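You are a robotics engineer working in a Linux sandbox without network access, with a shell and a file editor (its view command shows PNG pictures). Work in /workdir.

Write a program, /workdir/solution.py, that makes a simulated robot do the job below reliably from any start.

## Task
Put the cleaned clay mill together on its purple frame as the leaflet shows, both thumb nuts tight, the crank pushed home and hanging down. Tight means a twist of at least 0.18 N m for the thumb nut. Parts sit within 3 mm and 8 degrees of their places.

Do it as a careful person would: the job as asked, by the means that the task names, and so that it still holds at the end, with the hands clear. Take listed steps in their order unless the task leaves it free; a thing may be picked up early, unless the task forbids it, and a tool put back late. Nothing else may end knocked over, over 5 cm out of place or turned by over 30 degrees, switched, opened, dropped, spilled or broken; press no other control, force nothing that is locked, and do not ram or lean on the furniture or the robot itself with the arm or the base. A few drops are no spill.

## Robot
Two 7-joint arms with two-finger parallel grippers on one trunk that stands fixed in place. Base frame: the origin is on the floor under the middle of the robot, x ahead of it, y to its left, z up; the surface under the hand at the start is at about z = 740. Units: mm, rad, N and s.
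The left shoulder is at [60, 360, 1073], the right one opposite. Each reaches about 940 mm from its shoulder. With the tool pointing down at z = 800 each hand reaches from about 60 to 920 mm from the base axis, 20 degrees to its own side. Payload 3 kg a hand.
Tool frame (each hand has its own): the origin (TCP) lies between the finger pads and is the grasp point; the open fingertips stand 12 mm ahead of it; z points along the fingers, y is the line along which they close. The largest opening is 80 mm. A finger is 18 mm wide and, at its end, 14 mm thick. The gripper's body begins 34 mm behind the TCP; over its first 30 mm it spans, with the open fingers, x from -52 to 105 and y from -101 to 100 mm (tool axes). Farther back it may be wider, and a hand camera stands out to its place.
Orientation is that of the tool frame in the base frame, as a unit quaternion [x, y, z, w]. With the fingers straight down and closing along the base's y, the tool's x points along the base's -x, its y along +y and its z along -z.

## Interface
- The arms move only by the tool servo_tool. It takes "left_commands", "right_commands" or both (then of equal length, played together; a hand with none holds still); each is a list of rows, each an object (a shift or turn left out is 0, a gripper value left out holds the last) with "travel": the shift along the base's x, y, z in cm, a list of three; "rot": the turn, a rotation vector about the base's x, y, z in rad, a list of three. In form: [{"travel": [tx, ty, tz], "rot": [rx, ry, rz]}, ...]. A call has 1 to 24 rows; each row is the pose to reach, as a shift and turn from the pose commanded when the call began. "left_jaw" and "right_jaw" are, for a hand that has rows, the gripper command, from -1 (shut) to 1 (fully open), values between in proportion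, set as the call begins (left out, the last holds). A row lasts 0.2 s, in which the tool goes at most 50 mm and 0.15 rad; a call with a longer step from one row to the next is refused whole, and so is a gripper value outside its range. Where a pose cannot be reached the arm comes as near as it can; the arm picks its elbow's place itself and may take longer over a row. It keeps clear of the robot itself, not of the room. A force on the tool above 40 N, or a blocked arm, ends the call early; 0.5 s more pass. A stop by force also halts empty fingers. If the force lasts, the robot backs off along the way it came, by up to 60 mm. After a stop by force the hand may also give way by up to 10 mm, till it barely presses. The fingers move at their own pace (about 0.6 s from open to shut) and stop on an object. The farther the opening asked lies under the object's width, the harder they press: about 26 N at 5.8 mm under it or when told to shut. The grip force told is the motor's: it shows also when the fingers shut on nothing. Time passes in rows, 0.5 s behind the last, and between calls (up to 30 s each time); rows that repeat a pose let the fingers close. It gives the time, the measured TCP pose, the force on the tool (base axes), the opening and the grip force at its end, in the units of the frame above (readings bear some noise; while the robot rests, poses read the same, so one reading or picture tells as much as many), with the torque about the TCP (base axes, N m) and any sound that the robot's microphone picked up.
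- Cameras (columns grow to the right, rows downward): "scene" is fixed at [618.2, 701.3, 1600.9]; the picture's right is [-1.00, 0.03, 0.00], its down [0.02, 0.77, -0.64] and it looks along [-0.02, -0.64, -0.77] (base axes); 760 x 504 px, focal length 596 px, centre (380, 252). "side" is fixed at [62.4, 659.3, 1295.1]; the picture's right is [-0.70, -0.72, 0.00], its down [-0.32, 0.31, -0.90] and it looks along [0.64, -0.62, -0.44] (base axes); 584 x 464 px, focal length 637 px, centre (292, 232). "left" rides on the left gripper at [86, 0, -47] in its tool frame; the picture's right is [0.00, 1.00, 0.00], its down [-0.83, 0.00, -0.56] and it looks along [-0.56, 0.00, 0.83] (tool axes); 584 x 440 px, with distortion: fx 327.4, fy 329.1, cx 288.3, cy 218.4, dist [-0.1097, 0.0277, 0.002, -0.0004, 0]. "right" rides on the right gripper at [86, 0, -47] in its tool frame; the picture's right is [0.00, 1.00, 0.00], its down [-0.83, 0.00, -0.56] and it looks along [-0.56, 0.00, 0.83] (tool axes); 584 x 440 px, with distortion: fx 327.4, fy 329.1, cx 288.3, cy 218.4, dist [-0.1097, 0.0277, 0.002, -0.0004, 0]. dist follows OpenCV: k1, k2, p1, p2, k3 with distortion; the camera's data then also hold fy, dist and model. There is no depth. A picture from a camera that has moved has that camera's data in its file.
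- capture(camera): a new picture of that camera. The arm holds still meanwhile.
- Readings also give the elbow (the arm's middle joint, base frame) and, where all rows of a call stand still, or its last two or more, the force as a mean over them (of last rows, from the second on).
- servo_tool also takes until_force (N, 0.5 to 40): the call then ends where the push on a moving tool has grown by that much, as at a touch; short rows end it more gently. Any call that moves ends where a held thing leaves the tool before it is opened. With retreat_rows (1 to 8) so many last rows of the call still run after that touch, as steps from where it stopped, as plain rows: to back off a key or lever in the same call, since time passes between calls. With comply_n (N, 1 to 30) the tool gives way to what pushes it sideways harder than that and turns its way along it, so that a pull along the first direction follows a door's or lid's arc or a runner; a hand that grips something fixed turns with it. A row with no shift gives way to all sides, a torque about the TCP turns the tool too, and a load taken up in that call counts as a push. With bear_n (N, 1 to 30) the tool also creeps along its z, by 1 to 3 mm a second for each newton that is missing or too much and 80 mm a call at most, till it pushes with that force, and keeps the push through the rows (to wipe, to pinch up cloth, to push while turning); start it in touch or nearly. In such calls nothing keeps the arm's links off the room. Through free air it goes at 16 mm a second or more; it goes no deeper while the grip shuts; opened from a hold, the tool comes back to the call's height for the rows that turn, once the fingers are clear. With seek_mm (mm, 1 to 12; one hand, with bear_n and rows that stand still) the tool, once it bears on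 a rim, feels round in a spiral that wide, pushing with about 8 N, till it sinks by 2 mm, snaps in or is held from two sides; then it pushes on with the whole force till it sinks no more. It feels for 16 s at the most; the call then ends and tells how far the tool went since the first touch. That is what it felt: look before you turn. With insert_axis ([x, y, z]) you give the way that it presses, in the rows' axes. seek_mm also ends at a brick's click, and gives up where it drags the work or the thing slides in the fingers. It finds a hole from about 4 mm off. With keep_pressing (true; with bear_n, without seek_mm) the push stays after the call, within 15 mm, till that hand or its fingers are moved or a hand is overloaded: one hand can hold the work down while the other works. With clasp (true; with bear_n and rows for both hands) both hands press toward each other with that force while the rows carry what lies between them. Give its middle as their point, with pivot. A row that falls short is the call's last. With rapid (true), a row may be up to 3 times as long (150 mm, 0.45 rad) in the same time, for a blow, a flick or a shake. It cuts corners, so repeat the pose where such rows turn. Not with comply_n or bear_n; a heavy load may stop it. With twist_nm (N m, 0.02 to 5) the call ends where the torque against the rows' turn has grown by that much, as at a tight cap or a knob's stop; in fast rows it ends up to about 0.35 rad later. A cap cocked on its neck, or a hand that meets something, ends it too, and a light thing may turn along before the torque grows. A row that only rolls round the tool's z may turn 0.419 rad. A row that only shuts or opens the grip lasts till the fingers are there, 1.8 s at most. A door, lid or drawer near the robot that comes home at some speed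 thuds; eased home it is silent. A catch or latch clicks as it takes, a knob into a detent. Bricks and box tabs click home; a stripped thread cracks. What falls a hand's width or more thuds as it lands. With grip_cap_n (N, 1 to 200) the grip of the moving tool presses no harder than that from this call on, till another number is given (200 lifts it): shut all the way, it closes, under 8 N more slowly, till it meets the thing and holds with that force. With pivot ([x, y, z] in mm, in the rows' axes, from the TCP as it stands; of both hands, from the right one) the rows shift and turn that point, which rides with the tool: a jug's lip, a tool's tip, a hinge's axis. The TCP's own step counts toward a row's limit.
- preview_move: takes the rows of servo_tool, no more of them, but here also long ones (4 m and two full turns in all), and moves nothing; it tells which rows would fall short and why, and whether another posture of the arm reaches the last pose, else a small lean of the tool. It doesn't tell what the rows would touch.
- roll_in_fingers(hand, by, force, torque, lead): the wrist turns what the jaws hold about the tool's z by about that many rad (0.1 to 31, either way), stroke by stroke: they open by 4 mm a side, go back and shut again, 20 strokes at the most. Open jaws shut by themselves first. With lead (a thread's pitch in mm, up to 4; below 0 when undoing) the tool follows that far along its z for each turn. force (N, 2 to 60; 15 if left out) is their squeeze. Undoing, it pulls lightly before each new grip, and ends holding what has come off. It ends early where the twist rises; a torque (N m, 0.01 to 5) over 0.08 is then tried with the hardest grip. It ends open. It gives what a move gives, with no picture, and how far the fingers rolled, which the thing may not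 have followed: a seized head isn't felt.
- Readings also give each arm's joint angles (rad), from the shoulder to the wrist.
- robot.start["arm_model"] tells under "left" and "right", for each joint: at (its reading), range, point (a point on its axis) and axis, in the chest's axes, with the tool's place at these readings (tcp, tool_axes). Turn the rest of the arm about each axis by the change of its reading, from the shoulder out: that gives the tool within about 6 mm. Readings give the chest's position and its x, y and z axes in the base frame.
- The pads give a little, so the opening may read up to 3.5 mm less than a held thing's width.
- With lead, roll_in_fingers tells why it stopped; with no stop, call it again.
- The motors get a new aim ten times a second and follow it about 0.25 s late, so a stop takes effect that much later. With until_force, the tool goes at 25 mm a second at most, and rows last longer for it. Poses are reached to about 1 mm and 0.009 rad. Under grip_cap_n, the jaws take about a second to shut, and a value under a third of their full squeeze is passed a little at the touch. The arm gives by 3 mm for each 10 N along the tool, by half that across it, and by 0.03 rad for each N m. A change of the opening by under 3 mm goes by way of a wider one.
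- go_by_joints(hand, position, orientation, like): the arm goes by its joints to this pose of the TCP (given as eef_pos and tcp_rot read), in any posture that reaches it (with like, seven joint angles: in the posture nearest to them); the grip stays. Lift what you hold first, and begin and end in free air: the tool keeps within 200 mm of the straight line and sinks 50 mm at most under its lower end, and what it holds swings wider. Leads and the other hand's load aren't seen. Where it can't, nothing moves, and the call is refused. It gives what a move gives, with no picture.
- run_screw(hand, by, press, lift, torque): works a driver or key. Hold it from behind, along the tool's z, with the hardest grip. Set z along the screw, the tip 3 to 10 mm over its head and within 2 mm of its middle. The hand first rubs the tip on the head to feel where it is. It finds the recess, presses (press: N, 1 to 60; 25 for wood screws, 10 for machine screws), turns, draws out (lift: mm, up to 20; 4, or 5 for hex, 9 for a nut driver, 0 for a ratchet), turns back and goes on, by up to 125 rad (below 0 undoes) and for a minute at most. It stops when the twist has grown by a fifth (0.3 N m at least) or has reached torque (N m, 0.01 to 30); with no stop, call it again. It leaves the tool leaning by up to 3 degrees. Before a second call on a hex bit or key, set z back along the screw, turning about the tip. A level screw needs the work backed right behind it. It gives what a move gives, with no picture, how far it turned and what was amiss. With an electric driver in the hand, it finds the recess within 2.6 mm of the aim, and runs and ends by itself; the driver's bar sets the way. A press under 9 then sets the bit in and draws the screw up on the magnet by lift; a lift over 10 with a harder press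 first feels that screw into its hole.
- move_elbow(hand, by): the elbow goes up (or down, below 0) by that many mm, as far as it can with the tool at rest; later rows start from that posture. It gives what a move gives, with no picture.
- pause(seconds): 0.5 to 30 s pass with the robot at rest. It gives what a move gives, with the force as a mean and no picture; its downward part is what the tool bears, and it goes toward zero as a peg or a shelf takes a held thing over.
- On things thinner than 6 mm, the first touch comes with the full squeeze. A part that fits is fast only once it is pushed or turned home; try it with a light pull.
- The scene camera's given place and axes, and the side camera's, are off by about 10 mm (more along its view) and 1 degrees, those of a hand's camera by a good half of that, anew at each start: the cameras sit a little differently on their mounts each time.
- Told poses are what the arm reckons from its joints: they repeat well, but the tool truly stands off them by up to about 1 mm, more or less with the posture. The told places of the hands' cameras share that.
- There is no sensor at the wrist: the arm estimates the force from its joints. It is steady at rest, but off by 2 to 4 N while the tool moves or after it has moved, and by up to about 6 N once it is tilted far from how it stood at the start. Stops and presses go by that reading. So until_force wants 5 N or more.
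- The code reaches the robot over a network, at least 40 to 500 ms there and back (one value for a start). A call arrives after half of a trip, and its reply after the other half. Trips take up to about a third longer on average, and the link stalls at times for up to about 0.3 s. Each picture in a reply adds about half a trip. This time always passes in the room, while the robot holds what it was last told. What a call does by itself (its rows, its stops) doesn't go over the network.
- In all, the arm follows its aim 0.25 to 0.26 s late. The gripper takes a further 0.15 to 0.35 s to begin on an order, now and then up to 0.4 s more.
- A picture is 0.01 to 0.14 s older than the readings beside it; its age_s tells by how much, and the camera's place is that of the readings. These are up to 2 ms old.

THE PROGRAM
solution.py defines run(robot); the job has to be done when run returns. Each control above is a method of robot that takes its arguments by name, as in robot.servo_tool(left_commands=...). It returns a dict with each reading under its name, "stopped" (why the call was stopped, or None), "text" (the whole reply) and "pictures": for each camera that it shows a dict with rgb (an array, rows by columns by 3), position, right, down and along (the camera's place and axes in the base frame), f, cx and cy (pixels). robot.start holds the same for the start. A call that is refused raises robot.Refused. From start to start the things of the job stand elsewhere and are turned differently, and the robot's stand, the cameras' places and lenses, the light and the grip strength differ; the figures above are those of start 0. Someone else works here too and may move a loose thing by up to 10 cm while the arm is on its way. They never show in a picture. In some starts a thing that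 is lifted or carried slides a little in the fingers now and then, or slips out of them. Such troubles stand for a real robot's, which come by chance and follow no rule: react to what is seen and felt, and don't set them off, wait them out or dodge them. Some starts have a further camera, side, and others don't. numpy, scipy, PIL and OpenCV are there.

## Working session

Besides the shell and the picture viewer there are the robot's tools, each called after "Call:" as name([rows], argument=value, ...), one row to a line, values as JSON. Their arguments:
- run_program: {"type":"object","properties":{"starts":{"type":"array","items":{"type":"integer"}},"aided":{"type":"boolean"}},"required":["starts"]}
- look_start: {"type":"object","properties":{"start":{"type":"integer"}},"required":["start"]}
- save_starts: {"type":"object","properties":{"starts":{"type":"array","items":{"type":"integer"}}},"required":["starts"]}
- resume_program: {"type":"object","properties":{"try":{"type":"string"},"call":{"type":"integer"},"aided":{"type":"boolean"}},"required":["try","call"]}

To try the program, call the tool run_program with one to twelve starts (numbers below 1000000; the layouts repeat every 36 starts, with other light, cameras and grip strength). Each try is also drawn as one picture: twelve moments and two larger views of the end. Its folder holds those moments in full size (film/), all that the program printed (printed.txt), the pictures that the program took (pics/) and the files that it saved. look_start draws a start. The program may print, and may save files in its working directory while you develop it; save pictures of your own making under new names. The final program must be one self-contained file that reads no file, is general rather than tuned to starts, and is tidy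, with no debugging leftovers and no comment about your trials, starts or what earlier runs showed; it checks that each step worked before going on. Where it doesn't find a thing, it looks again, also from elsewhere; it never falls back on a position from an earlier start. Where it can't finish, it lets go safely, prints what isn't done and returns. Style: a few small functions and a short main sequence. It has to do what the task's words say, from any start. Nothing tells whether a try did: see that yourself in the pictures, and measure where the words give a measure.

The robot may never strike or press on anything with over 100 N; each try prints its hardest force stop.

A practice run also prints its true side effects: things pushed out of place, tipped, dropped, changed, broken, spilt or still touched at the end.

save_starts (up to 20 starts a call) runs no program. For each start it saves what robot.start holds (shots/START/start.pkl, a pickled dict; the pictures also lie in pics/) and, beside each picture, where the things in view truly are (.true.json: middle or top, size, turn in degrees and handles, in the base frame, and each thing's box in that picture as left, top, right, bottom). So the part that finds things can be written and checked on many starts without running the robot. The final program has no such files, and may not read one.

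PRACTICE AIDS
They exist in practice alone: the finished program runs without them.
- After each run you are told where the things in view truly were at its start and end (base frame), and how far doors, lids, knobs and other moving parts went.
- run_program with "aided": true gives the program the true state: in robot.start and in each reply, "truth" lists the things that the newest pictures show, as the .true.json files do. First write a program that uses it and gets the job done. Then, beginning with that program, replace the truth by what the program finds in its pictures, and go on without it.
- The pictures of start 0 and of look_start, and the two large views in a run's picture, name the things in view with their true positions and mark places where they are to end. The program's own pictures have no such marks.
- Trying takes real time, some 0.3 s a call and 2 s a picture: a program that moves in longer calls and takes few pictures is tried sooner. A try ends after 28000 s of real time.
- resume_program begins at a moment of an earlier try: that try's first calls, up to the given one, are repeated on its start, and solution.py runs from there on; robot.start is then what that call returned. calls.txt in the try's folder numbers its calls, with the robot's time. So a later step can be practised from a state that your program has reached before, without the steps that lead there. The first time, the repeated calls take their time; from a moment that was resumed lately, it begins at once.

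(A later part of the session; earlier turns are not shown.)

```bash
cd /workdir && cat src/c_vision.py
```

```text
# ---------------------------------------------------------------- pictures

CAMERA_IN_TOOL = shift(85.8, 0, -47.4) @ turn(Y, -34.19) @ turn(Z, 90)
LUMA_CHROMA = np.float32([[0.299, 0.587, 0.114], [-0.25, -0.5, 0.75], [0.75, -0.63, -0.12]])
WOOD = np.array([0.14, -0.27, 4.8])
CELL = 2.0
TABLE_GRID = np.dstack(np.meshgrid(np.arange(300, 1100, CELL), np.arange(-660, 560, CELL), indexing="ij"))
WITHIN_REACH = (np.linalg.norm(abs(TABLE_GRID) - (60, 360), axis=2) < 930) & (TABLE_GRID[..., 1] < 500)


def fingers(opening):
    spans = ((0, 14.5, (-4.5, 12)), (3, 22, (-14, -4.5)), (8, 27, (-34, -14)))
    return [box(9, (s * (opening / 2 + a), s * (opening / 2 + b)), z) for s in (-1, 1) for a, b, z in spans]


class View:
    """One picture of a hand camera, placed by the arm's calibration as it stands."""

    def __init__(self, arm, picture):
        self.arm, self.rgb, self.fingers = arm, np.asarray(picture["rgb"]), Shape(fingers(arm.opening), pitch=30)
        self.told = shift(*picture["position"])
        axes = np.transpose([picture["right"], picture["down"], picture["along"]])
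        self.told[:3, :3] = Rotation.from_matrix(axes).as_matrix()
        self.focal = np.array([picture["f"], picture.get("fy", picture["f"])])
        self.centre = np.array([picture["cx"], picture["cy"]])
        self.lens = [float(k) for k in picture.get("dist", np.zeros(5))]
        self.correction = np.eye(4)

    @property
    def pose(self):
        return self.correction @ shift(*self.arm.bias) @ self.told @ self.arm.mount

    @property
    def tool(self):
        return self.correction @ shift(*self.arm.bias) @ self.told @ inverse(CAMERA_IN_TOOL)

    def pixels(self, points):
        """Pixels of points that are given in the camera's axes."""
        x, y, depth = np.moveaxis(points, -1, 0)
        depth = np.maximum(depth, np.hypot(x, y) / 2 + 1e-3)
        x, y = x / depth, y / depth
        k1, k2, p1, p2, k3 = self.lens
        r = x * x + y * y
        gain = 1 + r * (k1 + r * (k2 + r * k3))
        bent = [x * gain + 2 * p1 * x * y + p2 * (r + 2 * x * x), y * gain + 2 * p2 * x * y + p1 * (r + 2 * y * y)]
        return np.stack(bent, -1) * self.focal + self.centre

    def project(self, points):
        return self.pixels(np.float32(apply(inverse(self.pose), points)))

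    @cached_property
    def tone(self):
        return cv2.GaussianBlur(self.rgb.astype(np.float32), (0, 0), 0.6) @ LUMA_CHROMA.T

    @cached_property
    def colours(self):
        """How much (0 to 255) each pixel looks like each material, with the table's wood as the white balance."""
        logs = np.log(cv2.GaussianBlur(self.rgb.astype(np.float32), (0, 0), 0.9) + 8)
        tints = np.dstack([logs[..., 0] - logs[..., 1], logs[..., 2] - logs[..., 1], logs.mean(2)])
        some, wood = tints[::4, ::4].reshape(-1, 3), WOOD
        for spread in (0.14, 0.08):
            like = some[(abs(some[:, :2] - wood[:2]) < spread).all(1)]
            wood = np.median(like, axis=0) if len(like) > 0.1 * len(some) else wood
        red, blue, light = np.moveaxis(tints - np.float32(wood), 2, 0)
        purple = ramp(blue + 1.7 * red, 0.12, 0.28) * ramp(blue, 0.18, 0.3)
        green = ramp(-red, 0.22, 0.28)
        grey = ramp(blue - red, 0.1, 0.24) * (1 - purple) * (1 - green)
        ridge = ramp(cv2.morphologyEx(light, cv2.MORPH_TOPHAT, np.ones((15, 15))), 0.08, 0.25)
        shares = {"purple": purple, "yellow": ramp(-blue, 0.2, 0.4), "grey": grey, "bright line": ridge * grey ** 0.5,
                  "black": grey * ramp(-light, 0.3, 0.55), "not wood": ramp(abs(blue - red), 0.14, 0.26)}
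        return {colour: np.uint8(share * 255) for colour, share in shares.items()}

    def shows(self, colour):
        return self.colours[colour] / np.float32(255)

    def silhouette(self, shape, in_camera, grow=0):
        mask = np.zeros(self.rgb.shape[:2], np.uint8)
        for hull in shape.hulls:
            points = apply(in_camera, hull)
            pixels = self.pixels(points[points[:, 2] > 5])
            if len(pixels) > 2:
                cv2.fillConvexPoly(mask, cv2.convexHull(np.int32(pixels * 8)), 1, shift=3)
        return cv2.dilate(mask, np.ones((2 * grow + 1,) * 2, np.uint8))

    def open_sight(self, screens=(), colour=None):
        """1 where neither the fingers show nor any of the screens (shape, pose), or any that might pass for the colour."""
        own = self.silhouette(self.fingers, inverse(CAMERA_IN_TOOL @ self.arm.mount),
                              3 if self.arm.frame is not None else 25)
        for shape, pose in screens:
            for piece in [shape] if colour is None else LOOKALIKES[colour].get(shape, ()):
                own |= self.silhouette(piece, inverse(self.pose) @ pose, 2)
        return np.pad(1 - np.float32(own[3:-3, 3:-3]), 3)

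    def sees(self, points, screens):
        return (sample(self.open_sight(), self.project(points)) > 0.99) & ~covered(points, self.pose[:3, 3], screens)

    def find_edges(self, pixels, normals, reach, colour=None):
        """Offset along each normal to the likeliest edge (or to where the colour ends), and a trust in it."""
        steps = np.arange(-max(reach, 5) - 1.5, max(reach, 5) + 1.6, 0.5)
        across = pixels[:, None] + steps[:, None] * normals[:, None]
        image = self.shows(colour) if colour else self.tone
        profile = np.mean([sample(image, across + s * normals[:, None, ::-1] * (1, -1), cv2.INTER_CUBIC,
                                  cv2.BORDER_REPLICATE) for s in (-1.5, 0, 1.5)], axis=0)
        slope = profile[:, :-2] - profile[:, 2:]
        slope = 30 * np.maximum(slope, 0) if colour else np.linalg.norm(slope, axis=2)
        before, here, after, steps = slope[:, :-2], slope[:, 1:-1], slope[:, 2:], steps[2:-2]
        peaks = here * ((here > before) & (here >= after))
        best = np.arange(len(pixels)), (peaks * np.exp(-0.7 * (steps / reach) ** 2) * (abs(steps) <= reach)).argmax(1)
        nudge = 0.25 * (after - before)[best] / np.maximum((2 * here - before - after)[best], 1e-3)
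        return steps[best[1]] + np.clip(nudge, -0.25, 0.25), ramp(peaks[best] - np.quantile(here, 0.3, axis=1), 1.5, 7.5)


def sample(image, pixels, blend=cv2.INTER_LINEAR, border=cv2.BORDER_CONSTANT):
    if pixels.ndim == 2:
        return sample(image, pixels[None], blend, border)[0] if len(pixels) else np.zeros(0)
    return cv2.remap(image, np.float32(pixels), None, blend, borderMode=border)


# ---------------------------------------------------------------- fitting shapes to pictures

def covered(points, eye, screens, grow=-0.3):
    """Which of the points one of the screens (shape, pose) hides from the eye."""
    hidden = np.zeros(len(points), bool)
    for shape, pose in screens:
        hidden |= shape.hides(apply(inverse(pose), points), apply(inverse(pose), eye), grow)
    return hidden


def match_edges(view, shape, in_camera, reach, colour, screens):
    """Pairs the shape's edge points with lines in the picture: points, normals, their offsets, trust."""
    points, tangents = shape.outline(inverse(in_camera)[:3, 3])
    pixels = view.pixels(apply(in_camera, points))
    normals = unit(view.pixels(apply(in_camera, points + 0.1 * tangents)) - pixels)[:, ::-1] * (1, -1)
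    keep = view.sees(apply(view.pose @ in_camera, points), screens)
    if colour:
        body = np.float32(view.silhouette(shape, in_camera))
        outward = np.round(sample(body, pixels - 2.5 * normals) - sample(body, pixels + 2.5 * normals))
        normals, keep = normals * outward[:, None], keep & (outward != 0)
    points, pixels, normals = points[keep], pixels[keep], normals[keep]
    offsets, trust = view.find_edges(pixels, normals, reach, colour) if keep.any() else np.zeros((2, 0))
    return points, normals, (pixels * normals).sum(1) + offsets, trust


def fit(views, in_camera, spread, stages, screens=()):
    """Finds the numbers x for which in_camera(x, view) lays a shape on the pictures' edges.

    spread is how far from zero each may be expected; a stage is (shape, reach in pixels, colour or None).
    Returns x and the share of the edges that the pictures bear out.
    """
    spread = np.asarray(spread, float)
    x = np.zeros(len(spread))

    def misfit(x):
        return np.concatenate([(view.pixels(apply(in_camera(x * spread, view), points)) * normals).sum(1) - offsets
                               for view, (points, normals, offsets, _) in zip(views, matches)])

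    for shape, reach, colour in stages:
        matches = [match_edges(view, shape, in_camera(x * spread, view), reach, colour or shape.colour, screens)
                   for view in views]
        trust = np.concatenate([match[3] for match in matches])
        if len(trust) < 12:
            return x * spread, 0.0
        start, errors = x, misfit(x)
        slopes = np.transpose([(misfit(x + 1e-3 * step) - errors) / 1e-3 for step in np.eye(len(x))])
        for width in np.geomspace(reach / 1.5, reach / 5, 6):
            weighted = slopes.T * trust / (width ** 2 + (errors + slopes @ (x - start)) ** 2) / 4
            x = start - np.linalg.solve(weighted @ slopes + np.eye(len(x)), weighted @ errors + start)
    return x * spread, np.mean(ramp(-abs(misfit(x)), -1.6, -0.8) * trust ** 0.5)


def refine(views, shape, pose, spread, stages, screens=(), about=None):
    """Fits a shape's pose. spread is three lengths and three angles in degrees, in the axes of about."""
    about = shift(*pose[:3, 3]) if about is None else about
    eyes, rest = {view: inverse(view.pose) @ about for view in views}, inverse(about) @ pose
    x, support = fit(views, lambda x, view: eyes[view] @ twist(x) @ rest, [*spread[:3], *np.radians(spread[3:])],
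                     [(shape, *stage) for stage in stages], screens)
    return about @ twist(x) @ rest, support


def filled(views, shape, pose, colour, screens, unseen=0.0):
    """How much of the shape has the colour, as far as the views can tell; unseen is the answer where they cannot."""
    points, shown = apply(pose, shape.skin), []
    for view in views:
        pixels = view.project(points[view.sees(points, screens)])
        telling = sample(view.open_sight(screens, colour), pixels) > 0.99
        shown.extend(sample(cv2.dilate(view.shows(colour), np.ones((5, 5))), pixels[telling]))
    return np.mean(shown + [unseen] * (12 - len(shown)))


def table_layer(height):
    return np.dstack([TABLE_GRID, np.full(TABLE_GRID.shape[:2], TABLE + height)])


def table_maps(view, colour, heights, screens):
    """Seen from above: where the colour shows at all these heights, and how well each place is seen."""
    layers = [table_layer(height) for height in heights]
    pixels = [view.project(layer) for layer in layers]
    sight = view.open_sight(screens)
    rays = view.pose[:3, 3] - layers[0]
    detail = rays[..., 2] / np.linalg.norm(rays, axis=2) ** 3 * 500 ** 2
    return (np.min([sample(view.shows(colour), p) for p in pixels], axis=0),
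            np.min([sample(sight, p) for p in pixels], axis=0) * np.float32(ramp(detail, 0.1, 2)))


def footprint(shape, pose, half):
    """The shape seen from above, on a square of table cells round the origin."""
    mask = np.zeros((2 * half + 1,) * 2, np.uint8)
    for solid in shape.solids:
        corners = apply(pose, solid)[:, 1::-1] / CELL + half
        cv2.fillConvexPoly(mask, cv2.convexHull(np.int32(corners * 8)), 1, shift=3)
    return mask


def search(views, shape, lie, colour, heights, yaws, screens=(), count=1):
    """The likeliest poses, with their scores, of a shape that lies on the table in the given way."""
    maps = [table_maps(view, colour, heights, screens) for view in views]
    shown = sum(m * seen for m, seen in maps) / (sum(seen for _, seen in maps) + 0.02)
    half = int((np.linalg.norm(apply(lie, np.vstack(shape.solids))[:, :2], axis=1).max() + 18) / CELL)
    best, turned = np.full(shown.shape, -1.0), np.zeros(shown.shape)
    for yaw in yaws:
        body = footprint(shape, turn(Z, yaw) @ lie, half)
        ring = abs(cv2.distanceTransform(1 - body, cv2.DIST_L2, 3) * CELL - 12) <= 4
        score = cv2.filter2D(shown, -1, body / body.sum() - ring / ring.sum(), borderType=cv2.BORDER_CONSTANT)
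        turned[score > best] = yaw
        best = np.maximum(best, score) * WITHIN_REACH
    found = []
    for _ in range(count):
        cell = np.unravel_index(best.argmax(), best.shape)
        found.append((shift(*TABLE_GRID[cell], TABLE) @ turn(Z, turned[cell]) @ lie, best[cell]))
        near = apply(inverse(found[-1][0]), table_layer(lie[2, 3]))
        best[distance_to_boxes(near, shape.bounds) < 16] = -1
    return found


def rummage(views, shape, colour, near, screens):
    """The likeliest poses of a shape that lies anyhow, anywhere round a point: those that the colour fills in all views."""
    random, images = np.random.default_rng(0), []
    for view in views:
        patches = cv2.morphologyEx(view.shows(colour), cv2.MORPH_TOPHAT, np.ones((91, 91))) * view.open_sight(screens, colour)
        images.append(cv2.GaussianBlur(np.maximum(patches - 0.4, -0.4 * view.open_sight(screens)), (0, 0), 1.5))

    def evidence(points):
        shown = np.array([sample(image, view.project(points)) for view, image in zip(views, images)])
        agreed = np.maximum(shown, 0).mean(0) ** 2 / 0.6 + np.minimum(shown, 0).mean(0)
        return np.where(points[..., 2] > TABLE - 1, agreed, -0.4)

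    def score(sixes):
        turned = Rotation.from_rotvec(sixes[:, 3:]).as_matrix() @ skin.T
        return evidence(turned.swapaxes(1, 2) + sixes[:, None, :3]).mean(1)

    skin = random.permutation(shape.skin)[:80]
    spots = random.uniform((-260, -260, 0), (260, 260, 150), (800, 500, 3)) + (*near[:2], TABLE)
    spots = spots.reshape(-1, 3)[np.argsort(-evidence(spots), axis=None)[np.int32(random.random(12000) ** 2 * 500)]]
    turns = Rotation.random(len(spots), random_state=0)
    sixes = np.c_[spots - turns.apply(random.choice(skin, len(spots)) * 0.7), turns.as_rotvec()]
    for count, step in ((800, 8), (400, 4), (150, 2), (60, 0.7)):
        sixes = sixes[np.argsort(-score(sixes))[:count]]
        scores = score(sixes)
        for _ in range(40):
            tried = sixes + random.normal(0, step, sixes.shape) * (1, 1, 1, 0.03, 0.03, 0.03) * random.random(sixes.shape)
            better = np.maximum(score(tried), scores)
            sixes, scores = np.where((better > scores)[:, None], tried, sixes), better
    return [twist(six) for six in sixes[np.argsort(-scores)[:48:4]]]


def clutter(views, screens):
    """Points on whatever else stands on the table: where no view sees through to the wood."""
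    floor, layers = table_layer(0), np.array([table_layer(height)[::4, ::4].copy() for height in range(0, 170, 12)])
    seen, open_floor, open_air = 0, False, False
    for view in views:
        sight, pixels = view.open_sight(screens), view.project(floor)
        wood = (1 - cv2.dilate(view.shows("not wood"), np.ones((3, 3)))) * sight
        seen += sample(sight, pixels)
        open_floor |= sample(wood, pixels) > 0.5
        open_air |= np.array([sample(wood, view.project(layer)) for layer in layers]) > 0.5
    solid = ~open_floor & (seen > 0.99)
    for shape, pose in screens:
        solid[solid] = distance_to_boxes(apply(inverse(pose), floor[solid]), shape.bounds) > 12
    solid = cv2.morphologyEx(np.uint8(solid), cv2.MORPH_OPEN, np.ones((7, 7)))[::4, ::4] > 0
    standing = np.logical_and.accumulate(solid & ~open_air)
    return layers[standing & ~binary_erosion(standing, border_value=1)] + 8 * Z
```

```bash
cd /workdir && cat src/d_arm.py
```

```text
# ---------------------------------------------------------------- the arms

DOWN = turn(Y, 180)
ROW_TIME = 0.2
PAD = 3.6
HAND = [([box(17, 94, (-102, -34)), box(17, 101, (-96, -42)), box(22, 60, (-102, -55)), box(31, 31, (-108, -85)),
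          box(5, (-103, -45), (-125, -85)), box((-52, -20), 17, (-81, -44))], np.eye(4)),
        ([box(12, (-5, 18), (-28, -3)), box(6, (18, 75), (-22, -2))], CAMERA_IN_TOOL),
        ([box((0, 90), 29, (-130, -100))], turn(Z, 45)),
        *(([box(41, 17, (-150, -104)), box(17, 41, (-150, -104))], turn(Z, angle)) for angle in (0, 45))]


class Trouble(Exception):
    """A step did not work."""


def hand_pose(point, yaw=0.0, pitch=0.0, roll=0.0):
    """Fingers down, the camera looking towards yaw; pitch swings the fingers that way, roll to its left."""
    return shift(*point) @ turn(Z, yaw) @ turn(X, roll) @ turn(Y, -pitch) @ DOWN


def looking(point, distance, yaw, dip):
    """The tool pose whose camera looks at the point from that far, dip degrees below level."""
    eye = hand_pose((0, 0, 0), yaw, 55.8 - dip) @ CAMERA_IN_TOOL
    eye[:3, 3] = point - distance * eye[:3, 2]
    return eye @ inverse(CAMERA_IN_TOOL)


class Arm:
    """One arm with its hand and camera. readings is shared by both arms.

    aim is the pose last commanded, frame the mill's pose as this arm has it, held the pose of the part in the tool's axes.
    unrest is how much chance may sway the choice of its moves, so that a mishap does not simply repeat itself.
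    """

    def __init__(self, robot, name, readings):
        self.robot, self.name, self.readings = robot, name, readings
        self.inward = 1 if name == "right" else -1
        self.model = {key: np.array(value) for key, value in readings["arm_model"][name].items()}
        self.chest = shift(*readings["chest position"])
        self.chest[:3, :3] = np.transpose(readings["chest axes"])
        self.mount, self.bias, self.offsets = np.eye(4), np.zeros(3), []
        self.aim = self.tool
        self.frame, self.unrest = None, 0
        self.part = self.grip = self.held = None

    @property
    def tool(self):
        pose = shift(*self.readings[self.name + "_eef_pos"])
        pose[:3, :3] = Rotation.from_quat(self.readings[self.name + "_tcp_rot"]).as_matrix()
        return pose

    @property
    def opening(self):
        return self.readings[self.name + "_opening"]

    @property
    def torque(self):
        """About the vertical."""
        return self.readings[self.name + "_wrist_torque"][2]

    @property
    def empty(self):
        return self.opening < 1.2

    @property
    def loads(self):
        return [(self.part.kind.shape, self.held)] if self.part else []

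    def skin(self, tool, opening=None):
        """Points on the hand and wrist at a tool pose."""
        wrist = Shape(fingers(opening or self.opening), [(-150 * Z, -250 * Z, 52)])
        return apply(tool, np.vstack([wrist.skin] + [apply(pose, Shape(boxes, pitch=99).skin) for boxes, pose in HAND]))

    def look(self):
        view = View(self, self.robot.capture(camera=self.name)["pictures"][self.name])
        self.offsets.append(self.tool[:3, 3] - view.tool[:3, 3] + self.bias)
        return view

    def call(self, control, **options):
        try:
            self.readings.update(control(**options))
        except self.robot.Refused as refusal:
            raise Trouble(f"the {self.name} arm refused to move: {refusal}") from None
        self.aim = self.tool
        return self.readings

    def servo(self, poses, opening=None, **options):
        """Plays one call's worth of poses; returns why it ended early, or None."""
        options[self.name + "_commands"] = [{"travel": (travel / 10).tolist(), "rot": rot.tolist()}
                                            for travel, rot in (gap(self.aim, pose) for pose in poses)]
        if opening is not None:
            options[self.name + "_jaw"] = float(np.clip(opening / 40 - 1, -1, 1))
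        reply = self.call(self.robot.servo_tool, **options)
        short = "out of reach" in reply["text"] or self.distance(poses[-1]) > 9
        stopped = reply["stopped"] or ("out of reach" if short else None)
        self.aim = self.tool if stopped else poses[-1]
        return stopped

    def roll(self, **options):
        """Turns what the fingers hold, stroke by stroke; returns why that ended, or None."""
        return self.call(self.robot.roll_in_fingers, hand=self.name, **options)["stopped"]

    def raise_elbow(self):
        """Brings the elbow back up where it has sagged to a side."""
        if abs(self.readings[self.name + "_joint angles"][2]) > 0.4:
            with suppress(Trouble):
                self.call(self.robot.move_elbow, hand=self.name, by=100)

    def unwind(self, goal):
        """Goes to a pose by the joints, into the arm's usual posture."""
        self.call(self.robot.go_by_joints, hand=self.name, position=goal[:3, 3].tolist(),
                  orientation=Rotation.from_matrix(goal[:3, :3]).as_quat().tolist(), like=self.postures([goal])[0][0].tolist())

    def set_jaws(self, opening, **options):
        self.servo([self.aim] * 5, opening, **options)

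    def distance(self, pose):
        return np.linalg.norm(pose[:3, 3] - self.tool[:3, 3])

    def heading(self, pose):
        """Splits an orientation into a yaw, within what the wrist can turn, and a lean."""
        sideways = np.cross(-Z, pose[:3, 2])
        lean = unit(sideways) * np.arctan2(np.linalg.norm(sideways), -pose[2, 2])
        ahead = twist([0, 0, 0, *-lean])[:3, :3] @ -pose[:3, 0]
        middle = 70 * self.inward
        return (np.degrees(np.arctan2(ahead[1], ahead[0])) - middle + 180) % 360 - 180 + middle, lean

    def line(self, start, end, speed=200.0):
        """Poses, a row apart, along the straight way between two poses."""
        (yaw0, lean0), (yaw1, lean1) = self.heading(start), self.heading(end)
        travel = end[:3, 3] - start[:3, 3]
        swing = np.radians(abs(yaw1 - yaw0)) + np.linalg.norm(lean1 - lean0)
        count = int(max(np.linalg.norm(travel) / (speed * ROW_TIME), swing / 0.13)) + 1
        return [twist([*(start[:3, 3] + t * travel), *(lean0 + t * (lean1 - lean0))])
                @ turn(Z, yaw0 + t * (yaw1 - yaw0)) @ DOWN for t in np.arange(1, count + 1) / count]

    def follow(self, path, **options):
        """Moves through the poses; returns why it was stopped, or None."""
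        for first in range(0, len(path), 23):
            poses = path[first:first + 23]
            stopped = self.servo(poses + poses[-1:], **options)
            if stopped:
                return stopped
        return None

    def move(self, *goals, speed=200.0, opening=None):
        """Moves straight from goal to goal through free air, where the readings also correct the aim."""
        path = [pose for start, end in zip((self.aim, *goals), goals) for pose in (*self.line(start, end, speed), end)]
        stopped = self.follow(path[:-1], opening=opening)
        self.aim = between(self.aim, self.tool, 0.25 if self.distance(self.aim) < 2.5 else 1)
        return stopped

    def feel(self, goal, force=8.0, speed=25.0):
        """Moves gently till the goal, or till a touch that a second try bears out; returns how much of the way is left."""
        if self.follow(self.line(self.aim, goal, speed), until_force=force) and self.distance(goal) > 2:
            self.follow(self.line(self.aim, goal, 12), until_force=force + 2)
        return self.distance(goal)

    def joints_at(self, angles):
        """For many postures at once: the tool poses, and a point on and the direction of each joint's axis."""
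        chain = np.tile(self.chest, (len(angles), 1, 1))
        points, axes = [], []
        for point, axis, change in zip(self.model["point"], unit(self.model["axis"]), (angles - self.model["at"]).T):
            points.append(chain[:, :3, :3] @ point + chain[:, :3, 3])
            axes.append(chain[:, :3, :3] @ axis)
            link = np.tile(np.eye(4), (len(angles), 1, 1))
            link[:, :3, :3] = Rotation.from_rotvec(np.outer(change, axis)).as_matrix()
            link[:, :3, 3] = point - link[:, :3, :3] @ point
            chain = chain @ link
        tool = shift(*self.model["tcp"])
        tool[:3, :3] = self.model["tool_axes"].T
        return chain @ tool, np.stack(points, 1), np.stack(axes, 1)

    def postures(self, goals):
        """Joint angles for many tool poses, and how far (rad) each stays from a limit; below zero if out of reach."""
        goals = np.asarray(goals)
        low, high = self.model["range"].T.copy()
        low[3:6], high[4] = (0.55, -1.7, -0.45), 1.7
        home = self.model["at"]
        angles = np.tile(home, (len(goals), 1))
        angles[:, 6] += np.radians([self.heading(goal)[0] for goal in goals]) * np.sign(self.model["axis"][6, 2])
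        for _ in range(18):
            tools, points, axes = self.joints_at(angles)
            errors = np.c_[(goals[:, :3, 3] - tools[:, :3, 3]) / 400,
                           Rotation.from_matrix(goals[:, :3, :3] @ tools[:, :3, :3].swapaxes(1, 2)).as_rotvec()]
            slopes = np.dstack([np.cross(axes, tools[:, None, :3, 3] - points) / 400, axes])
            steps = slopes @ np.linalg.solve(slopes.swapaxes(1, 2) @ slopes + 3e-4 * np.eye(6), errors[..., None])
            steps = steps[..., 0] / np.maximum(abs(steps).max(1) / 0.35, 1)
            angles = np.clip(angles + steps, low, high)
        spare = np.minimum(angles - low, high - angles).min(1)
        return angles, np.where(abs(errors).max(1) < 0.003, spare, -1)

    def room(self, poses, openings, cloud, loads=()):
        """For each tool pose: the arm's distance from a cloud of points, and from its joints' limits.

        Both are below zero where the pose is out of reach, the first also where the hand would be in the table.
        """
        angles, spare = self.postures(poses)
        _, joints, axes = self.joints_at(angles)
        room, openings = np.full(len(poses), -30.0), np.broadcast_to(openings, len(poses))
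        for i in np.flatnonzero(spare >= 0):
            pieces = [(fingers(openings[i]), np.eye(4), 0), *((boxes, pose, 1.5) for boxes, pose in HAND),
                      *((shape.bounds, pose, 0) for shape, pose in loads)]
            if min(lowest(boxes, poses[i] @ pose) - 2 * margin for boxes, pose, margin in pieces[:4]) < TABLE:
                continue
            points = apply(inverse(poses[i]), cloud)
            near = points[(abs(points + 55 * Z) < (140, 130, 110)).all(1)]
            elbow, wrist, across = joints[i, 3], joints[i, 5], axes[i, 5]
            forearm = [wrist + 28 * across, wrist - 75 * across, (wrist + elbow) / 2 - 20 * across, elbow]
            links = [(*apply(poses[i], [-160 * Z, -235 * Z]), 52), *zip(forearm, forearm[1:], (63, 63, 80))]
            tall = cloud[cloud[:, 2] > min(min(a[2], b[2]) - radius for a, b, radius in links) - 25]
            room[i] = min([distance_to_boxes(apply(inverse(pose), near), boxes).min(initial=25) - margin
                           for boxes, pose, margin in pieces]
                          + [distance_to_line(tall, a, b).min(initial=200) - radius for a, b, radius in links])
        return room, spare
```

```bash
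cd /workdir && cat src/e_workplace.py src/f_grips.py
```

```text
# ---------------------------------------------------------------- what is where

# A lie is a way of resting; it is searched for by a colour cue at some heights, and has to score the least.
Lie = namedtuple("Lie", "pose cue heights yaws least")
Kind = namedtuple("Kind", "name shape colour count symmetries lies")
FLIPS = [np.eye(4), turn(X, 180), turn(Y, 180), turn(Z, 180)]
HALF_TURN, FULL_TURN = range(-90, 90, 3), range(0, 360, 6)
KINDS = (
    Kind("tray", TRAY, "yellow", 1, FLIPS, [Lie(shift(z=9), "yellow", (9,), HALF_TURN, 0.5)]),
    Kind("cover", COVER, "purple", 2, FLIPS,
         [Lie(shift(z=5), "purple", (6,), HALF_TURN, 0.5), Lie(shift(z=11) @ turn(X, 90), "purple", (16,), HALF_TURN, 0.5)]),
    Kind("roller", ROLLER, "grey", 2, [turn(Y, angle) @ end for angle in range(0, 360, 2) for end in FLIPS[::3]],
         [Lie(shift(z=height), "grey", (height + 4,), HALF_TURN, 0.55) for height in (22.3, 12.4)]),
    Kind("crank", CRANK, "grey", 1, FLIPS[:1],
         [Lie(shift(z=8.8) @ turn(Y, angle), "grey", (10,), FULL_TURN, 0.55) for angle in (90, -90)]),
    Kind("scraper", SCRAPER, "grey", 2, FLIPS,
         [Lie(shift(z=30.5), "bright line", (53,), range(-90, 90, 2), 0.45),
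          *(Lie(shift(z=height) @ turn(Y, -90), "grey", (height + 2,), HALF_TURN, 0.55) for height in (2, 22))]),
    Kind("nut", NUT, "black", 2, [turn(Z, angle) for angle in range(0, 360, 2)],
         [*(Lie(shift(z=8) @ flip, "black", (10,), [0], 0.5) for flip in FLIPS[:2]),
          Lie(shift(z=13.3) @ turn(Y, -90), "black", (14,), range(0, 360, 20), 0.5)]))
# A seat's pose is in the frame's axes; the hand brings the part to within release mm of it.
Seat = namedtuple("Seat", "name pose release")
SEATS = [Seat("tray", shift(z=15), 0),
         Seat("roller", shift(13.5, 0, AXLE), 0.5), Seat("roller", shift(-13.5, 0, AXLE), 7),
         *(Seat("scraper", shift(x, 0, 82.6), 13) for x in (41.85, -41.85)),
         *(Seat("cover", shift(0, y, 110.6), 0) for y in (STUD_Y, -STUD_Y)),
         *(Seat("nut", shift(0, y, 123.6), 5.5) for y in (STUD_Y, -STUD_Y)),
         Seat("crank", shift(-13.5, -98.8, AXLE), 0)]
PARKED = {side: hand_pose((400, -470 * side, 1050), 40 * side) for side in (-1, 1)}
CLEARANCE = 15.0
FINE = [(reach, None) for reach in (8, 5, 3, 2)]
COARSE = [(14, None), *FINE]
SNUG = (1, 1, 1, 0.7, 0.7, 0.7)


class Part:
    """pose is None while the part is in a hand or lost; seen is where it last was."""

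    def __init__(self, kind, pose=None):
        self.kind, self.pose, self.seated = kind, pose, False
        self.seen = np.array([650, 0, TABLE])

    def lose(self, near, why="is lost"):
        self.pose, self.seen = None, near[:3, 3]
        return Trouble(f"the {self.kind.name} {why}")


class Workplace:
    """The two arms and all that is known of the things round them."""

    def __init__(self, robot):
        readings = dict(robot.start)
        self.arms = [Arm(robot, name, readings) for name in ("left", "right")]
        self.first_views = [View(arm, readings["pictures"][arm.name]) for arm in self.arms]
        self.parts = [Part(kind) for kind in KINDS for _ in range(kind.count)]
        self.frame = shift(z=TABLE)
        self.fixed = []
        self.clutter = np.zeros((0, 3))

    def other(self, arm):
        return self.arms[arm is self.arms[0]]

    @property
    def holder(self):
        return next((arm for arm in self.arms if arm.part), None)

    def loose(self, *names):
        return [part for part in self.parts if part.kind.name in names and not part.seated]

    def open_seats(self, name):
        return [seat for seat in SEATS if seat.name == name][-len(self.loose(name)):]

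    def things(self, but=None):
        """(shape, pose) of everything known other than the frame, what is in a hand, and one part."""
        return self.fixed + [(part.kind.shape, part.pose) for part in self.parts
                             if part is not but and part.pose is not None]

    def screens(self, but=None):
        return [(FRAME, self.frame)] + [(shape, pose) for shape, pose in self.things(but) if shape is not REST]

    def cloud(self, but=None):
        return np.vstack([self.clutter] + [apply(pose, shape.skin)
                                           for shape, pose in [(FRAME_BULK, self.frame), *self.things(but)]])

    def waypoints(self, arm, goal):
        """Poses that a way may lead through, each with the end (0 or 1) that it lies straight above or in front of."""
        ends, front = (arm.aim, goal), -150 * self.frame[:3, 0]
        steps = [rise * Z for rise in (0, 20, 45, 80, 130, 190)] + [front] * bool(arm.part)
        points = [(shift(*step) @ end, index) for step in steps for index, end in enumerate(ends)]
        abreast = apply(inverse(self.frame), goal[:3, 3])[1]
        for x, y, level in itertools.product((-150, 0, 135), (-195, abreast, 195), ends) if arm.part else ():
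            points.append((shift(*apply(self.frame, (x, y, level[2, 3] - TABLE)) - goal[:3, 3]) @ goal, None))
        return zip(*points)

    def route(self, arm, goal, opening, cloud):
        """The corners of the cheapest way that clears everything. A load is best kept low and over the open table."""
        poses, owners = self.waypoints(arm, goal)
        rooms, spots = arm.room(poses, opening, cloud, arm.loads)[0], np.array(poses)[:, :3, 3]
        ahead, things = np.linalg.norm(spots - spots[1], axis=1), cKDTree(cloud[:, :2])

        def effort(a, b):
            leg = along(spots[a], spots[b], 20)
            exposure = np.mean(((leg[:, 2] - TABLE) / 45) ** 2 + 12 * (things.query(leg[:, :2])[0] < 45))
            return (np.linalg.norm(spots[b] - spots[a]) + 10) * (1 + exposure * bool(arm.part)) + ahead[b] - ahead[a]

        def squeeze(a, b):
            needed = min(CLEARANCE, rooms[owners[a]] - 1.5) if owners[a] == owners[b] is not None else CLEARANCE
            leg = [poses[a], *arm.line(poses[a], poses[b], 90)]
            return 1e4 * np.maximum(needed - arm.room(leg, opening, cloud, arm.loads)[0], 0).sum()

        heap, done = [(0, True, (0,))], {*np.flatnonzero(rooms[2:] < 0) + 2}
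        while 1 not in done:
            cost, checked, way = heapq.heappop(heap)
            if way[-1] not in done and not checked:
                heapq.heappush(heap, (cost + squeeze(*way[-2:]), True, way))
            elif way[-1] not in done:
                done.add(way[-1])
                for onward in {*range(len(poses))} - done:
                    heapq.heappush(heap, (cost + effort(way[-1], onward), False, (*way, onward)))
        return [poses[index] for index in way[1:]], rooms[1] < CLEARANCE

    def travel(self, arm, goal, opening=None):
        """Takes a hand to a pose, the last stretch slowly if it is tight. The other arm, if empty, makes way first."""
        other, cloud = self.other(arm), self.cloud()
        if other.part:
            cloud = np.vstack([cloud, other.skin(other.tool), apply(other.tool @ other.held, other.part.kind.shape.skin)])
        elif goal is not PARKED[arm.inward]:
            self.park(other)
        if not arm.part:
            arm.raise_elbow()
        corners, tight = self.route(arm, goal, max(arm.opening, opening or 0), cloud)
        stopped = arm.move(*corners[:len(corners) - tight], speed=130 if arm.part else 200, opening=opening)
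        stopped = stopped or tight and arm.move(goal, speed=70, opening=opening)
        if stopped:
            raise Trouble(f"the {arm.name} arm was stopped on its way: {stopped}")

    def park(self, arm):
        if arm.distance(PARKED[arm.inward]) > 20:
            self.travel(arm, PARKED[arm.inward])

    def supported(self, shape, pose):
        """Whether a thing could lie like that: on the table or on a known thing, and neither in one nor in the clutter."""
        skin = apply(pose, shape.skin)
        gaps = [distance_to_boxes(apply(inverse(where), skin), other.bounds).min() for other, where in self.screens()]
        low = skin[:, 2].min() - TABLE
        return (min(low, *gaps[:2]) > -6 and min(low - 20, *gaps) < 6
                and np.mean(cKDTree(self.clutter).query(skin)[0] < 12) < 0.4)

    def find(self, part, views, anyhow=False):
        """Looks for a part in some views: in its lies and, if need be, in its seats and anyhow round where it last was."""
        kind, screens, found = part.kind, self.screens(part), []
        for lie in kind.lies if anyhow else kind.lies[:1]:
            for pose, score in search(views, kind.shape, lie.pose, lie.cue, lie.heights, lie.yaws, screens, 3):
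                if score > lie.least:
                    pose, support = refine(views, kind.shape, pose, (5, 5, 0.05, 0.01, 0.01, 4), FINE[1:], screens)
                    found.append((support + (0.08 if lie is kind.lies[0] else 0.05), pose))
        if anyhow:
            for pose in rummage(views, kind.shape, kind.colour, part.seen, screens):
                found.append(refine(views, kind.shape, pose, (5, 5, 5, 8, 8, 8), FINE, screens)[::-1])
            for seat in self.open_seats(kind.name):
                found.append(refine(views, kind.shape, self.frame @ seat.pose, SNUG, FINE[1:], screens)[::-1])
        rating, pose = max(((support * filled(views, kind.shape, pose, kind.colour, screens), pose)
                            for support, pose in found if self.supported(kind.shape, pose)),
                           key=lambda one: one[0], default=(0, None))
        if rating > 0.3:
            part.pose = max((pose @ same for same in kind.symmetries), key=lambda one: one[2, :3] ** 3 @ (1.1, 1, 1.2))
        return rating

    def confirm(self, part, view, spread=(3, 3, 0.05, 0.01, 0.01, 2)):
        """Corrects a loose part's pose by a close view, if that shows it, and makes sure that it is still there."""
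        shape, colour, screens = part.kind.shape, part.kind.colour, self.screens(part)
        if view.sees(apply(part.pose, shape.skin), screens).mean() > 0.15:
            part.pose, support = refine([view], shape, part.pose, spread, COARSE, screens)
            if support < 0.25 or support + filled([view], shape, part.pose, colour, screens, 1) < 0.8:
                raise part.lose(part.pose, "is no longer where it was")

    def look_at_mill(self, arm):
        """A view, corrected so that the frame is exactly where it shows."""
        view = arm.look()
        screens = self.things() + [(shape, one.tool @ pose) for one in self.arms for shape, pose in one.loads]
        fits = [refine([view], FRAME, arm.frame, (0.7, 0.7, 0.3, 0.03, 0.03, 0.3), stages, screens,
                       about=arm.frame @ shift(z=CHEEK_TOP)) for stages in (FINE[1:], [(22, None), *COARSE])]
        view.correction = self.frame @ inverse(max(fits, key=lambda one: one[1])[0])
        return view


def calibrate(arm, views, frame):
    """Finds how the hand camera sits on its mount and where this arm has the frame."""
    arm.bias = np.median(arm.offsets, axis=0)
    told = {view: shift(*arm.bias) @ view.told for view in views}
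    stages = [(CHEEKS, reach, "purple") for reach in (30, 15, 6)]
    stages += [(FRAME, reach, None) for reach in (5, 4, 3, 2, 2, 1.5)]
    x, support = fit(views, lambda x, view: inverse(told[view] @ twist(x[:6])) @ frame @ twist(x[6:]),
                     [6, 6, 6, 0.015, 0.015, 0.015, 20, 20, 0.2, 0.0005, 0.0005, 0.1], stages)
    if support < 0.45:
        raise Trouble("the frame does not show clearly")
    arm.mount, arm.frame = twist(x[:6]), frame @ twist(x[6:])
    return x, support


def look_from(arm, poses):
    views = []
    for pose in poses:
        if arm.move(pose):
            raise Trouble(f"the {arm.name} arm was stopped while looking round")
        views.append(arm.look())
    return views


def overview(arm):
    """Two poses, high above everything, from which an arm sees its half of the table."""
    return [looking((x, -y * arm.inward, TABLE + 350), 0, 0, dip) for x, y, dip in ((400, 220, 80), (560, 240, 68))]


def survey(place):
    """Finds the frame, calibrates the hand cameras on it, and finds the leaflet, the parts and the clutter."""
    views = list(place.first_views)
    for arm in place.arms:
        views += look_from(arm, [*overview(arm), PARKED[arm.inward]])
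    (frame, _), = search(views, CHEEKS, np.eye(4), "purple", (15, 55, 95), range(-90, 90, 5))
    wide = list(views)
    for arm in place.arms:
        close = look_from(arm, [looking(apply(frame, 85 * Z), distance, yaw * arm.inward, dip)
                                for yaw, dip, distance in ((10, 55, 225), (90, 50, 245), (160, 80, 230))])
        calibrate(arm, close, frame)
        views += close + look_from(arm, [looking((760, -330 * arm.inward, TABLE + 330), 0, 90 * arm.inward, 88),
                                         PARKED[arm.inward]])
    place.frame = place.arms[1].frame
    (leaflet, _), = search(wide, LEAFLET, LEAFLET_LEAN, "not wood", (0,), range(-20, 21, 4), place.screens())
    leaflet, _ = refine(wide, LEAFLET, leaflet, (30, 30, 1, 0.01, 0.1, 6), [(20, "not wood"), *FINE], place.screens())
    place.fixed = [(LEAFLET_BULK, leaflet)]
    for part in place.parts:
        place.find(part, views)
    drying = [part.pose for part in place.loose("roller", "scraper") if part.pose is not None]
    if drying:
        along_rest = drying[-1][:3, 1]
        yaw = np.degrees(np.arctan2(-along_rest[0], along_rest[1]))
        place.fixed.append((REST, shift(*np.mean(drying, axis=0)[:2, 3], TABLE) @ turn(Z, yaw)))
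    place.clutter = clutter(views, [(FRAME_BULK, place.frame), *place.things()])


def look_round(place, point):
    """Views of a place on the table from several sides, taken high above it by the nearer arm."""
    arm, views = place.arms[int(point[1] < 0)], []
    for yaw in (-45, 15, 80, 145):
        stands = [looking((*point[:2], TABLE + 30), 300 / np.sin(np.radians(dip)), yaw * arm.inward, dip)
                  for dip in (58, 48, 70, 82)]
        room, spare = arm.room(stands, 80, place.cloud())
        for i in np.flatnonzero((room > 20) & (spare > 0.15))[:1]:
            place.travel(arm, stands[i], 80)
            views.append(arm.look())
    return views


def locate(place, part):
    """Looks for a lost part: round where it was last seen, then all over the table."""
    views = look_round(place, part.seen)
    if len(views) > 1:
        place.find(part, views, anyhow=True)
    if part.pose is not None:
        return
    for arm, index in itertools.product(place.arms, (0, 1)):
        place.travel(arm, overview(arm)[index], 80)
        views.append(arm.look())
    place.find(part, views, anyhow=True)
    if part.pose is None:
        raise part.lose(place.frame, "is nowhere to be seen")


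# ---------------------------------------------------------------- choosing grips

HOVER = 55.0
IMPOSSIBLE = 50.0


class Grip:
    """A tool pose on a part, with the pads at a point or slid ahead of it.

    Fingers that come down askew turn the part as they shut: pose is the grip before that, hold after.
    A leaning hand dips no deeper than an upright one, unless it has to hold a round part by its middle.
    """

    def __init__(self, point, width, yaw, numbers, limits, axes=np.eye(4), centred=False, extra=0):
        self.remake = lambda change: Grip(point, width, yaw, np.clip(numbers + change, *limits), limits, axes, centred, extra)
        pitch, roll, slide, skew = numbers
        sin, cos = (wave(np.radians(np.abs([pitch, roll, skew]))) for wave in (np.sin, np.cos))
        self.width, self.opening = width, (width + 11 + 3 * sin[2]) / cos[2]
        lift = 0 if centred else 9 * sin[0] + (self.opening / 2 + 14.5) * sin[1] - 8.4 * (1 - cos[0] * cos[1])
        self.pose, self.hold = (axes @ shift(*point) @ turn(Z, heading) @ hand_pose((slide, 0, lift), 0, pitch, lean)
                                @ shift(z=-PAD) for heading, lean in ((yaw + skew, roll), (yaw, roll * centred)))
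        self.cost = np.abs(numbers) @ (1 / 40, 1 / 30, 1 / 60, 1 / 9) + extra


def grips(point, width, yaws, pitches=(0,), rolls=(0,), slides=(0,), skews=(0,), **manner):
    table = np.array(list(itertools.product(pitches, rolls, slides, skews)))
    return [Grip(point, width, yaw, row, (table.min(0), table.max(0)), **manner) for yaw in yaws for row in table]


# fitting: grips to put a part in with. fetching: grips that only move it. laid: how to set it down for a fitting grip.
# turns: its ways of sitting, with their costs. It goes in against the way out, starting entry mm off its seat.
# tipped: how to set it down, if it was found on its side, so that it settles the right way up.
Method = namedtuple("Method", "fitting fetching laid turns out entry tipped", defaults=[[]])
ALONG, ACROSS, ANY_WAY = (90, -90), (0, 180), range(0, 360, 30)
LEANS = (0, 7, -7, 15, -15, -25, -35, -48)
SKEWS = (-50, -36, -20, 20, 36, 50)
EITHER_END = [(turn(Z, yaw), 0) for yaw in ACROSS]
X_UP, X_DOWN, Y_UP, Z_DOWN = turn(Y, 90), turn(Y, -90), turn(X, -90), turn(Y, 180)
CRANK_SIDES = ((-1, X_DOWN), (1, X_UP))
METHODS = {
    "tray": Method(
        grips((0, 0, 8), 58, ALONG, (-26,), slides=(-16,)),
        grips((0, 0, 3), 58, ALONG, LEANS, slides=(0, -55, 55)) + grips((0, 0, 8), 58, ALONG, (-26,), slides=(-12, -20))
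        + [grip for end in (-71, 71) for grip in grips((0, end, 2), 2.5, ACROSS, LEANS, (0, -15, 15), (0, -13, 13))],
        [shift(z=9)], EITHER_END, Z, 40),
    "roller": Method(
        grips((0, 0, 0), 25, ALONG, rolls=(0, -5, 5, -10, 10, -15, 15), slides=(-4,), centred=True),
        grips((0, 0, 0), 25, ALONG, (0, -15), (0, -15, 15, -35, 35), (0, -15, 15, -30, 30), centred=True),
        [shift(z=12.4) @ turn(Y, roll) for roll in (0, -15, 15, -35, 35)],
        [(turn(Y, roll) @ end, abs(roll) / 80) for roll in range(-65, 66, 5) for end, _ in EITHER_END], Z, 24),
    "scraper": Method(
        grips((0, 0, 14), 4, ALONG, (0, -15, -30), slides=(0, -15, 15)),
        grips((0, 0, 7.4), 45, ALONG, (0, -15, -30), slides=(-72, -45, -20, 20, 45, 72), axes=X_UP)
        + grips((0, 0, 17), 4, ALONG, (0, -20, 20), slides=(-60, -45, 45, 60)),
        [], EITHER_END, Z, 48),
    "cover": Method(
        grips((0, 0, 5.2), 22, ACROSS, LEANS[:7], slides=(0, -20, 20)),
        grips((0, 0, 5.2), 22, ACROSS, LEANS, (0, -4, 4), (0, -25, 25, -46, 46))
        + [grip for axes, _ in EITHER_END for yaw, slide in ((0, 11), (180, -11))
           for grip in grips((34, 0, 5.2), 22, (yaw,), (0, -12, 12, -22, 22), (0,), (slide,), SKEWS, axes=axes)]
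        + grips((0, 0, 6), 10, ACROSS, LEANS, slides=(0, -40, 40), axes=Y_UP),
        [shift(z=5)], EITHER_END, Z, 22, [shift(z=16.5) @ turn(X, 90 + lean) for lean in (-32, 32)]),
    "nut": Method(
        grips((0, 0, 3), 27, ANY_WAY),
        grips((0, 0, 2.5), 27, range(0, 360, 15), LEANS, (0, -8, 8))
        + [grip for leans, extra in ((LEANS[-1:], 0), (LEANS[:-1], 12))
           for grip in grips((0, 0, 2.5), 27, ANY_WAY, leans, axes=Z_DOWN, extra=extra)
           + grips((-2.5, 0, 0), 27, ACROSS, leans, axes=X_UP, centred=True, extra=extra)],
        [shift(z=8)], [(turn(Z, yaw), 0) for yaw in ANY_WAY], Z, 13, [shift(z=10.5) @ turn(Y, -17)]),
    "crank": Method(
        [grip for side, axes in CRANK_SIDES for grip in grips((60 * side, -41, 1.5), 17, (90,), (20,), axes=axes)],
        [grip for side, axes in CRANK_SIDES for grip in grips((60 * side, -34, 1.5), 17, ALONG, LEANS, axes=axes)
         + grips((30 * side, -9.5, 3), 6.5, ACROSS, LEANS, axes=axes)],
        [shift(z=8.8) @ inverse(axes) for _, axes in CRANK_SIDES], [(axes, 0) for _, axes in CRANK_SIDES], -Y, 27)}


def strain(arm, tools, openings, cloud, ways_out=()):
    """How tight a fit each tool pose and the ways out of it are for the arm."""
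    total = np.array([1e4 * (tool[2, 2] > 0.3) for tool in tools])
    openings = np.broadcast_to(openings, len(tools))
    for way_out in (lambda tool: tool, *ways_out):
        left = np.flatnonzero(total < IMPOSSIBLE + 20)
        if len(left):
            room, spare = arm.room([way_out(tools[i]) for i in left], openings[left], cloud)
            tight = 3 * np.exp(-room / 4) + 3 * np.exp(-spare / 0.2) + IMPOSSIBLE * ((room < 0.2) | (spare < 0.01))
            total[left] = np.maximum(total[left], tight)
    return total + arm.unrest * RANDOM.random(len(total))


def cost_to_pick(arm, options, pose, cloud):
    ways_out = [lambda tool: tool @ shift(z=-20), lambda tool: tool @ shift(z=-HOVER), lambda tool: shift(z=30) @ tool]
    tools, openings, costs = zip(*((pose @ grip.pose, grip.opening, grip.cost) for grip in options))
    return strain(arm, tools, openings, cloud, ways_out) + costs


def best_grip(arm, options, pose, cloud):
    """The cheapest grip and its cost; where all are tight, small changes of the best ones are tried too."""
    options, costs = list(options), cost_to_pick(arm, options, pose, cloud)
    for scale in (3, 3, 2, 2, 1, 1, 0.5):
        if 2.5 < costs.min() < 2000:
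            options += [options[i].remake(scale * RANDOM.normal(0, (2, 1, 4, 3))) for i in np.repeat(costs.argsort()[:10], 6)]
            costs = np.r_[costs, cost_to_pick(arm, options[len(costs):], pose, cloud)]
    return options[costs.argmin()], costs.min()


def best_turn(arm, hold, opening, seat, cloud):
    """The easiest of the ways in which a part, held like that, may sit in its seat, and its cost."""
    method = METHODS[seat.name]
    tools = [arm.frame @ shift(*seat.release * method.out) @ seat.pose @ turned @ hold for turned, _ in method.turns]
    way_out = shift(*arm.frame[:3, :3] @ method.out * (method.entry - seat.release))
    costs = strain(arm, tools, opening, cloud, [lambda tool: way_out @ tool]) + [cost for _, cost in method.turns]
    return seat.pose @ method.turns[costs.argmin()][0], costs.min()


def plan_fitting(place, parts, seat):
    """The part, arm and grip that fill a seat most easily, or None if no part can go straight in."""
    method, plans = METHODS[seat.name], []
    for part, arm in itertools.product(parts, place.arms):
        costs, cloud = cost_to_pick(arm, method.fitting, part.pose, place.cloud()), place.cloud(part)
        carry = np.linalg.norm((place.frame @ seat.pose - part.pose)[:3, 3]) / 400
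        order = [(costs[i] + carry, method.fitting[i]) for i in costs.argsort() if costs[i] < IMPOSSIBLE]
        totals = ((cost + best_turn(arm, grip.hold, grip.width + 4, seat, cloud)[1], part, arm, grip)
                  for cost, grip in order)
        plans += itertools.islice((plan for plan in totals if plan[0] < IMPOSSIBLE), 4)
    return min(plans, key=lambda plan: plan[0])[1:] if plans else None


def plan_fetching(place, parts):
    """The part, arm and grip with which one of the parts is most easily picked up at all, or None."""
    method = METHODS[parts[0].kind.name]
    *plan, cost = min(((part, arm, *best_grip(arm, method.fetching + method.fitting, part.pose, place.cloud()))
                       for part, arm in itertools.product(parts, place.arms)), key=lambda plan: plan[3])
    return plan if cost < IMPOSSIBLE else None


def plan_dragging(place, part):
    """The arm, the pose of its shut fingertips on top of a part, and the way that takes the part out of a tight spot."""
    skin, cloud = apply(part.pose, part.kind.shape.skin), place.cloud(part)
    others, top = cKDTree(cloud), skin[skin[:, 2] > skin[:, 2].max() - 1]
    least = min(others.query(skin)[0].min() - 1, 6)
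    ways = [way for length in (50, 120) for way in circle(0, Z, length, 16)[0]
            if all(others.query(skin + step)[0].min() > least for step in along(0 * way, way, 12))]
    ways.sort(key=lambda way: min(cost_to_pick(arm, METHODS[part.kind.name].fetching[::3], shift(*way) @ part.pose,
                                               cloud).min() for arm in place.arms))
    lengthwise = np.linalg.svd(top - top.mean(0))[2][0]
    lengthwise *= max(np.ptp(top @ lengthwise) / 2 - 14, 0)
    leans = list(itertools.product((-1, 0, 1), ANY_WAY, (0, -20, 20, -40), (0, -20, 20, -35, 35)))
    tools = [hand_pose(top.mean(0) + end * lengthwise, yaw, pitch, roll) @ shift(-9 * np.sign(pitch), 14 * np.sign(roll), -12)
             for end, yaw, pitch, roll in leans]
    for way in ways:
        moves = [lambda tool: tool @ shift(z=-HOVER), lambda tool: shift(*way / 2) @ tool, lambda tool: shift(*way) @ tool]
        costs = np.array([strain(arm, tools, 0, cloud + 3 * Z, moves) for arm in place.arms])
        costs += np.abs(leans) @ (0, 0, 1 / 40, 1 / 30)
        if costs.min() < IMPOSSIBLE:
            arm, tool = np.unravel_index(costs.argmin(), costs.shape)
            return place.arms[arm], tools[tool], way
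    raise part.lose(part.pose, "lies where no hand can get at it")
```

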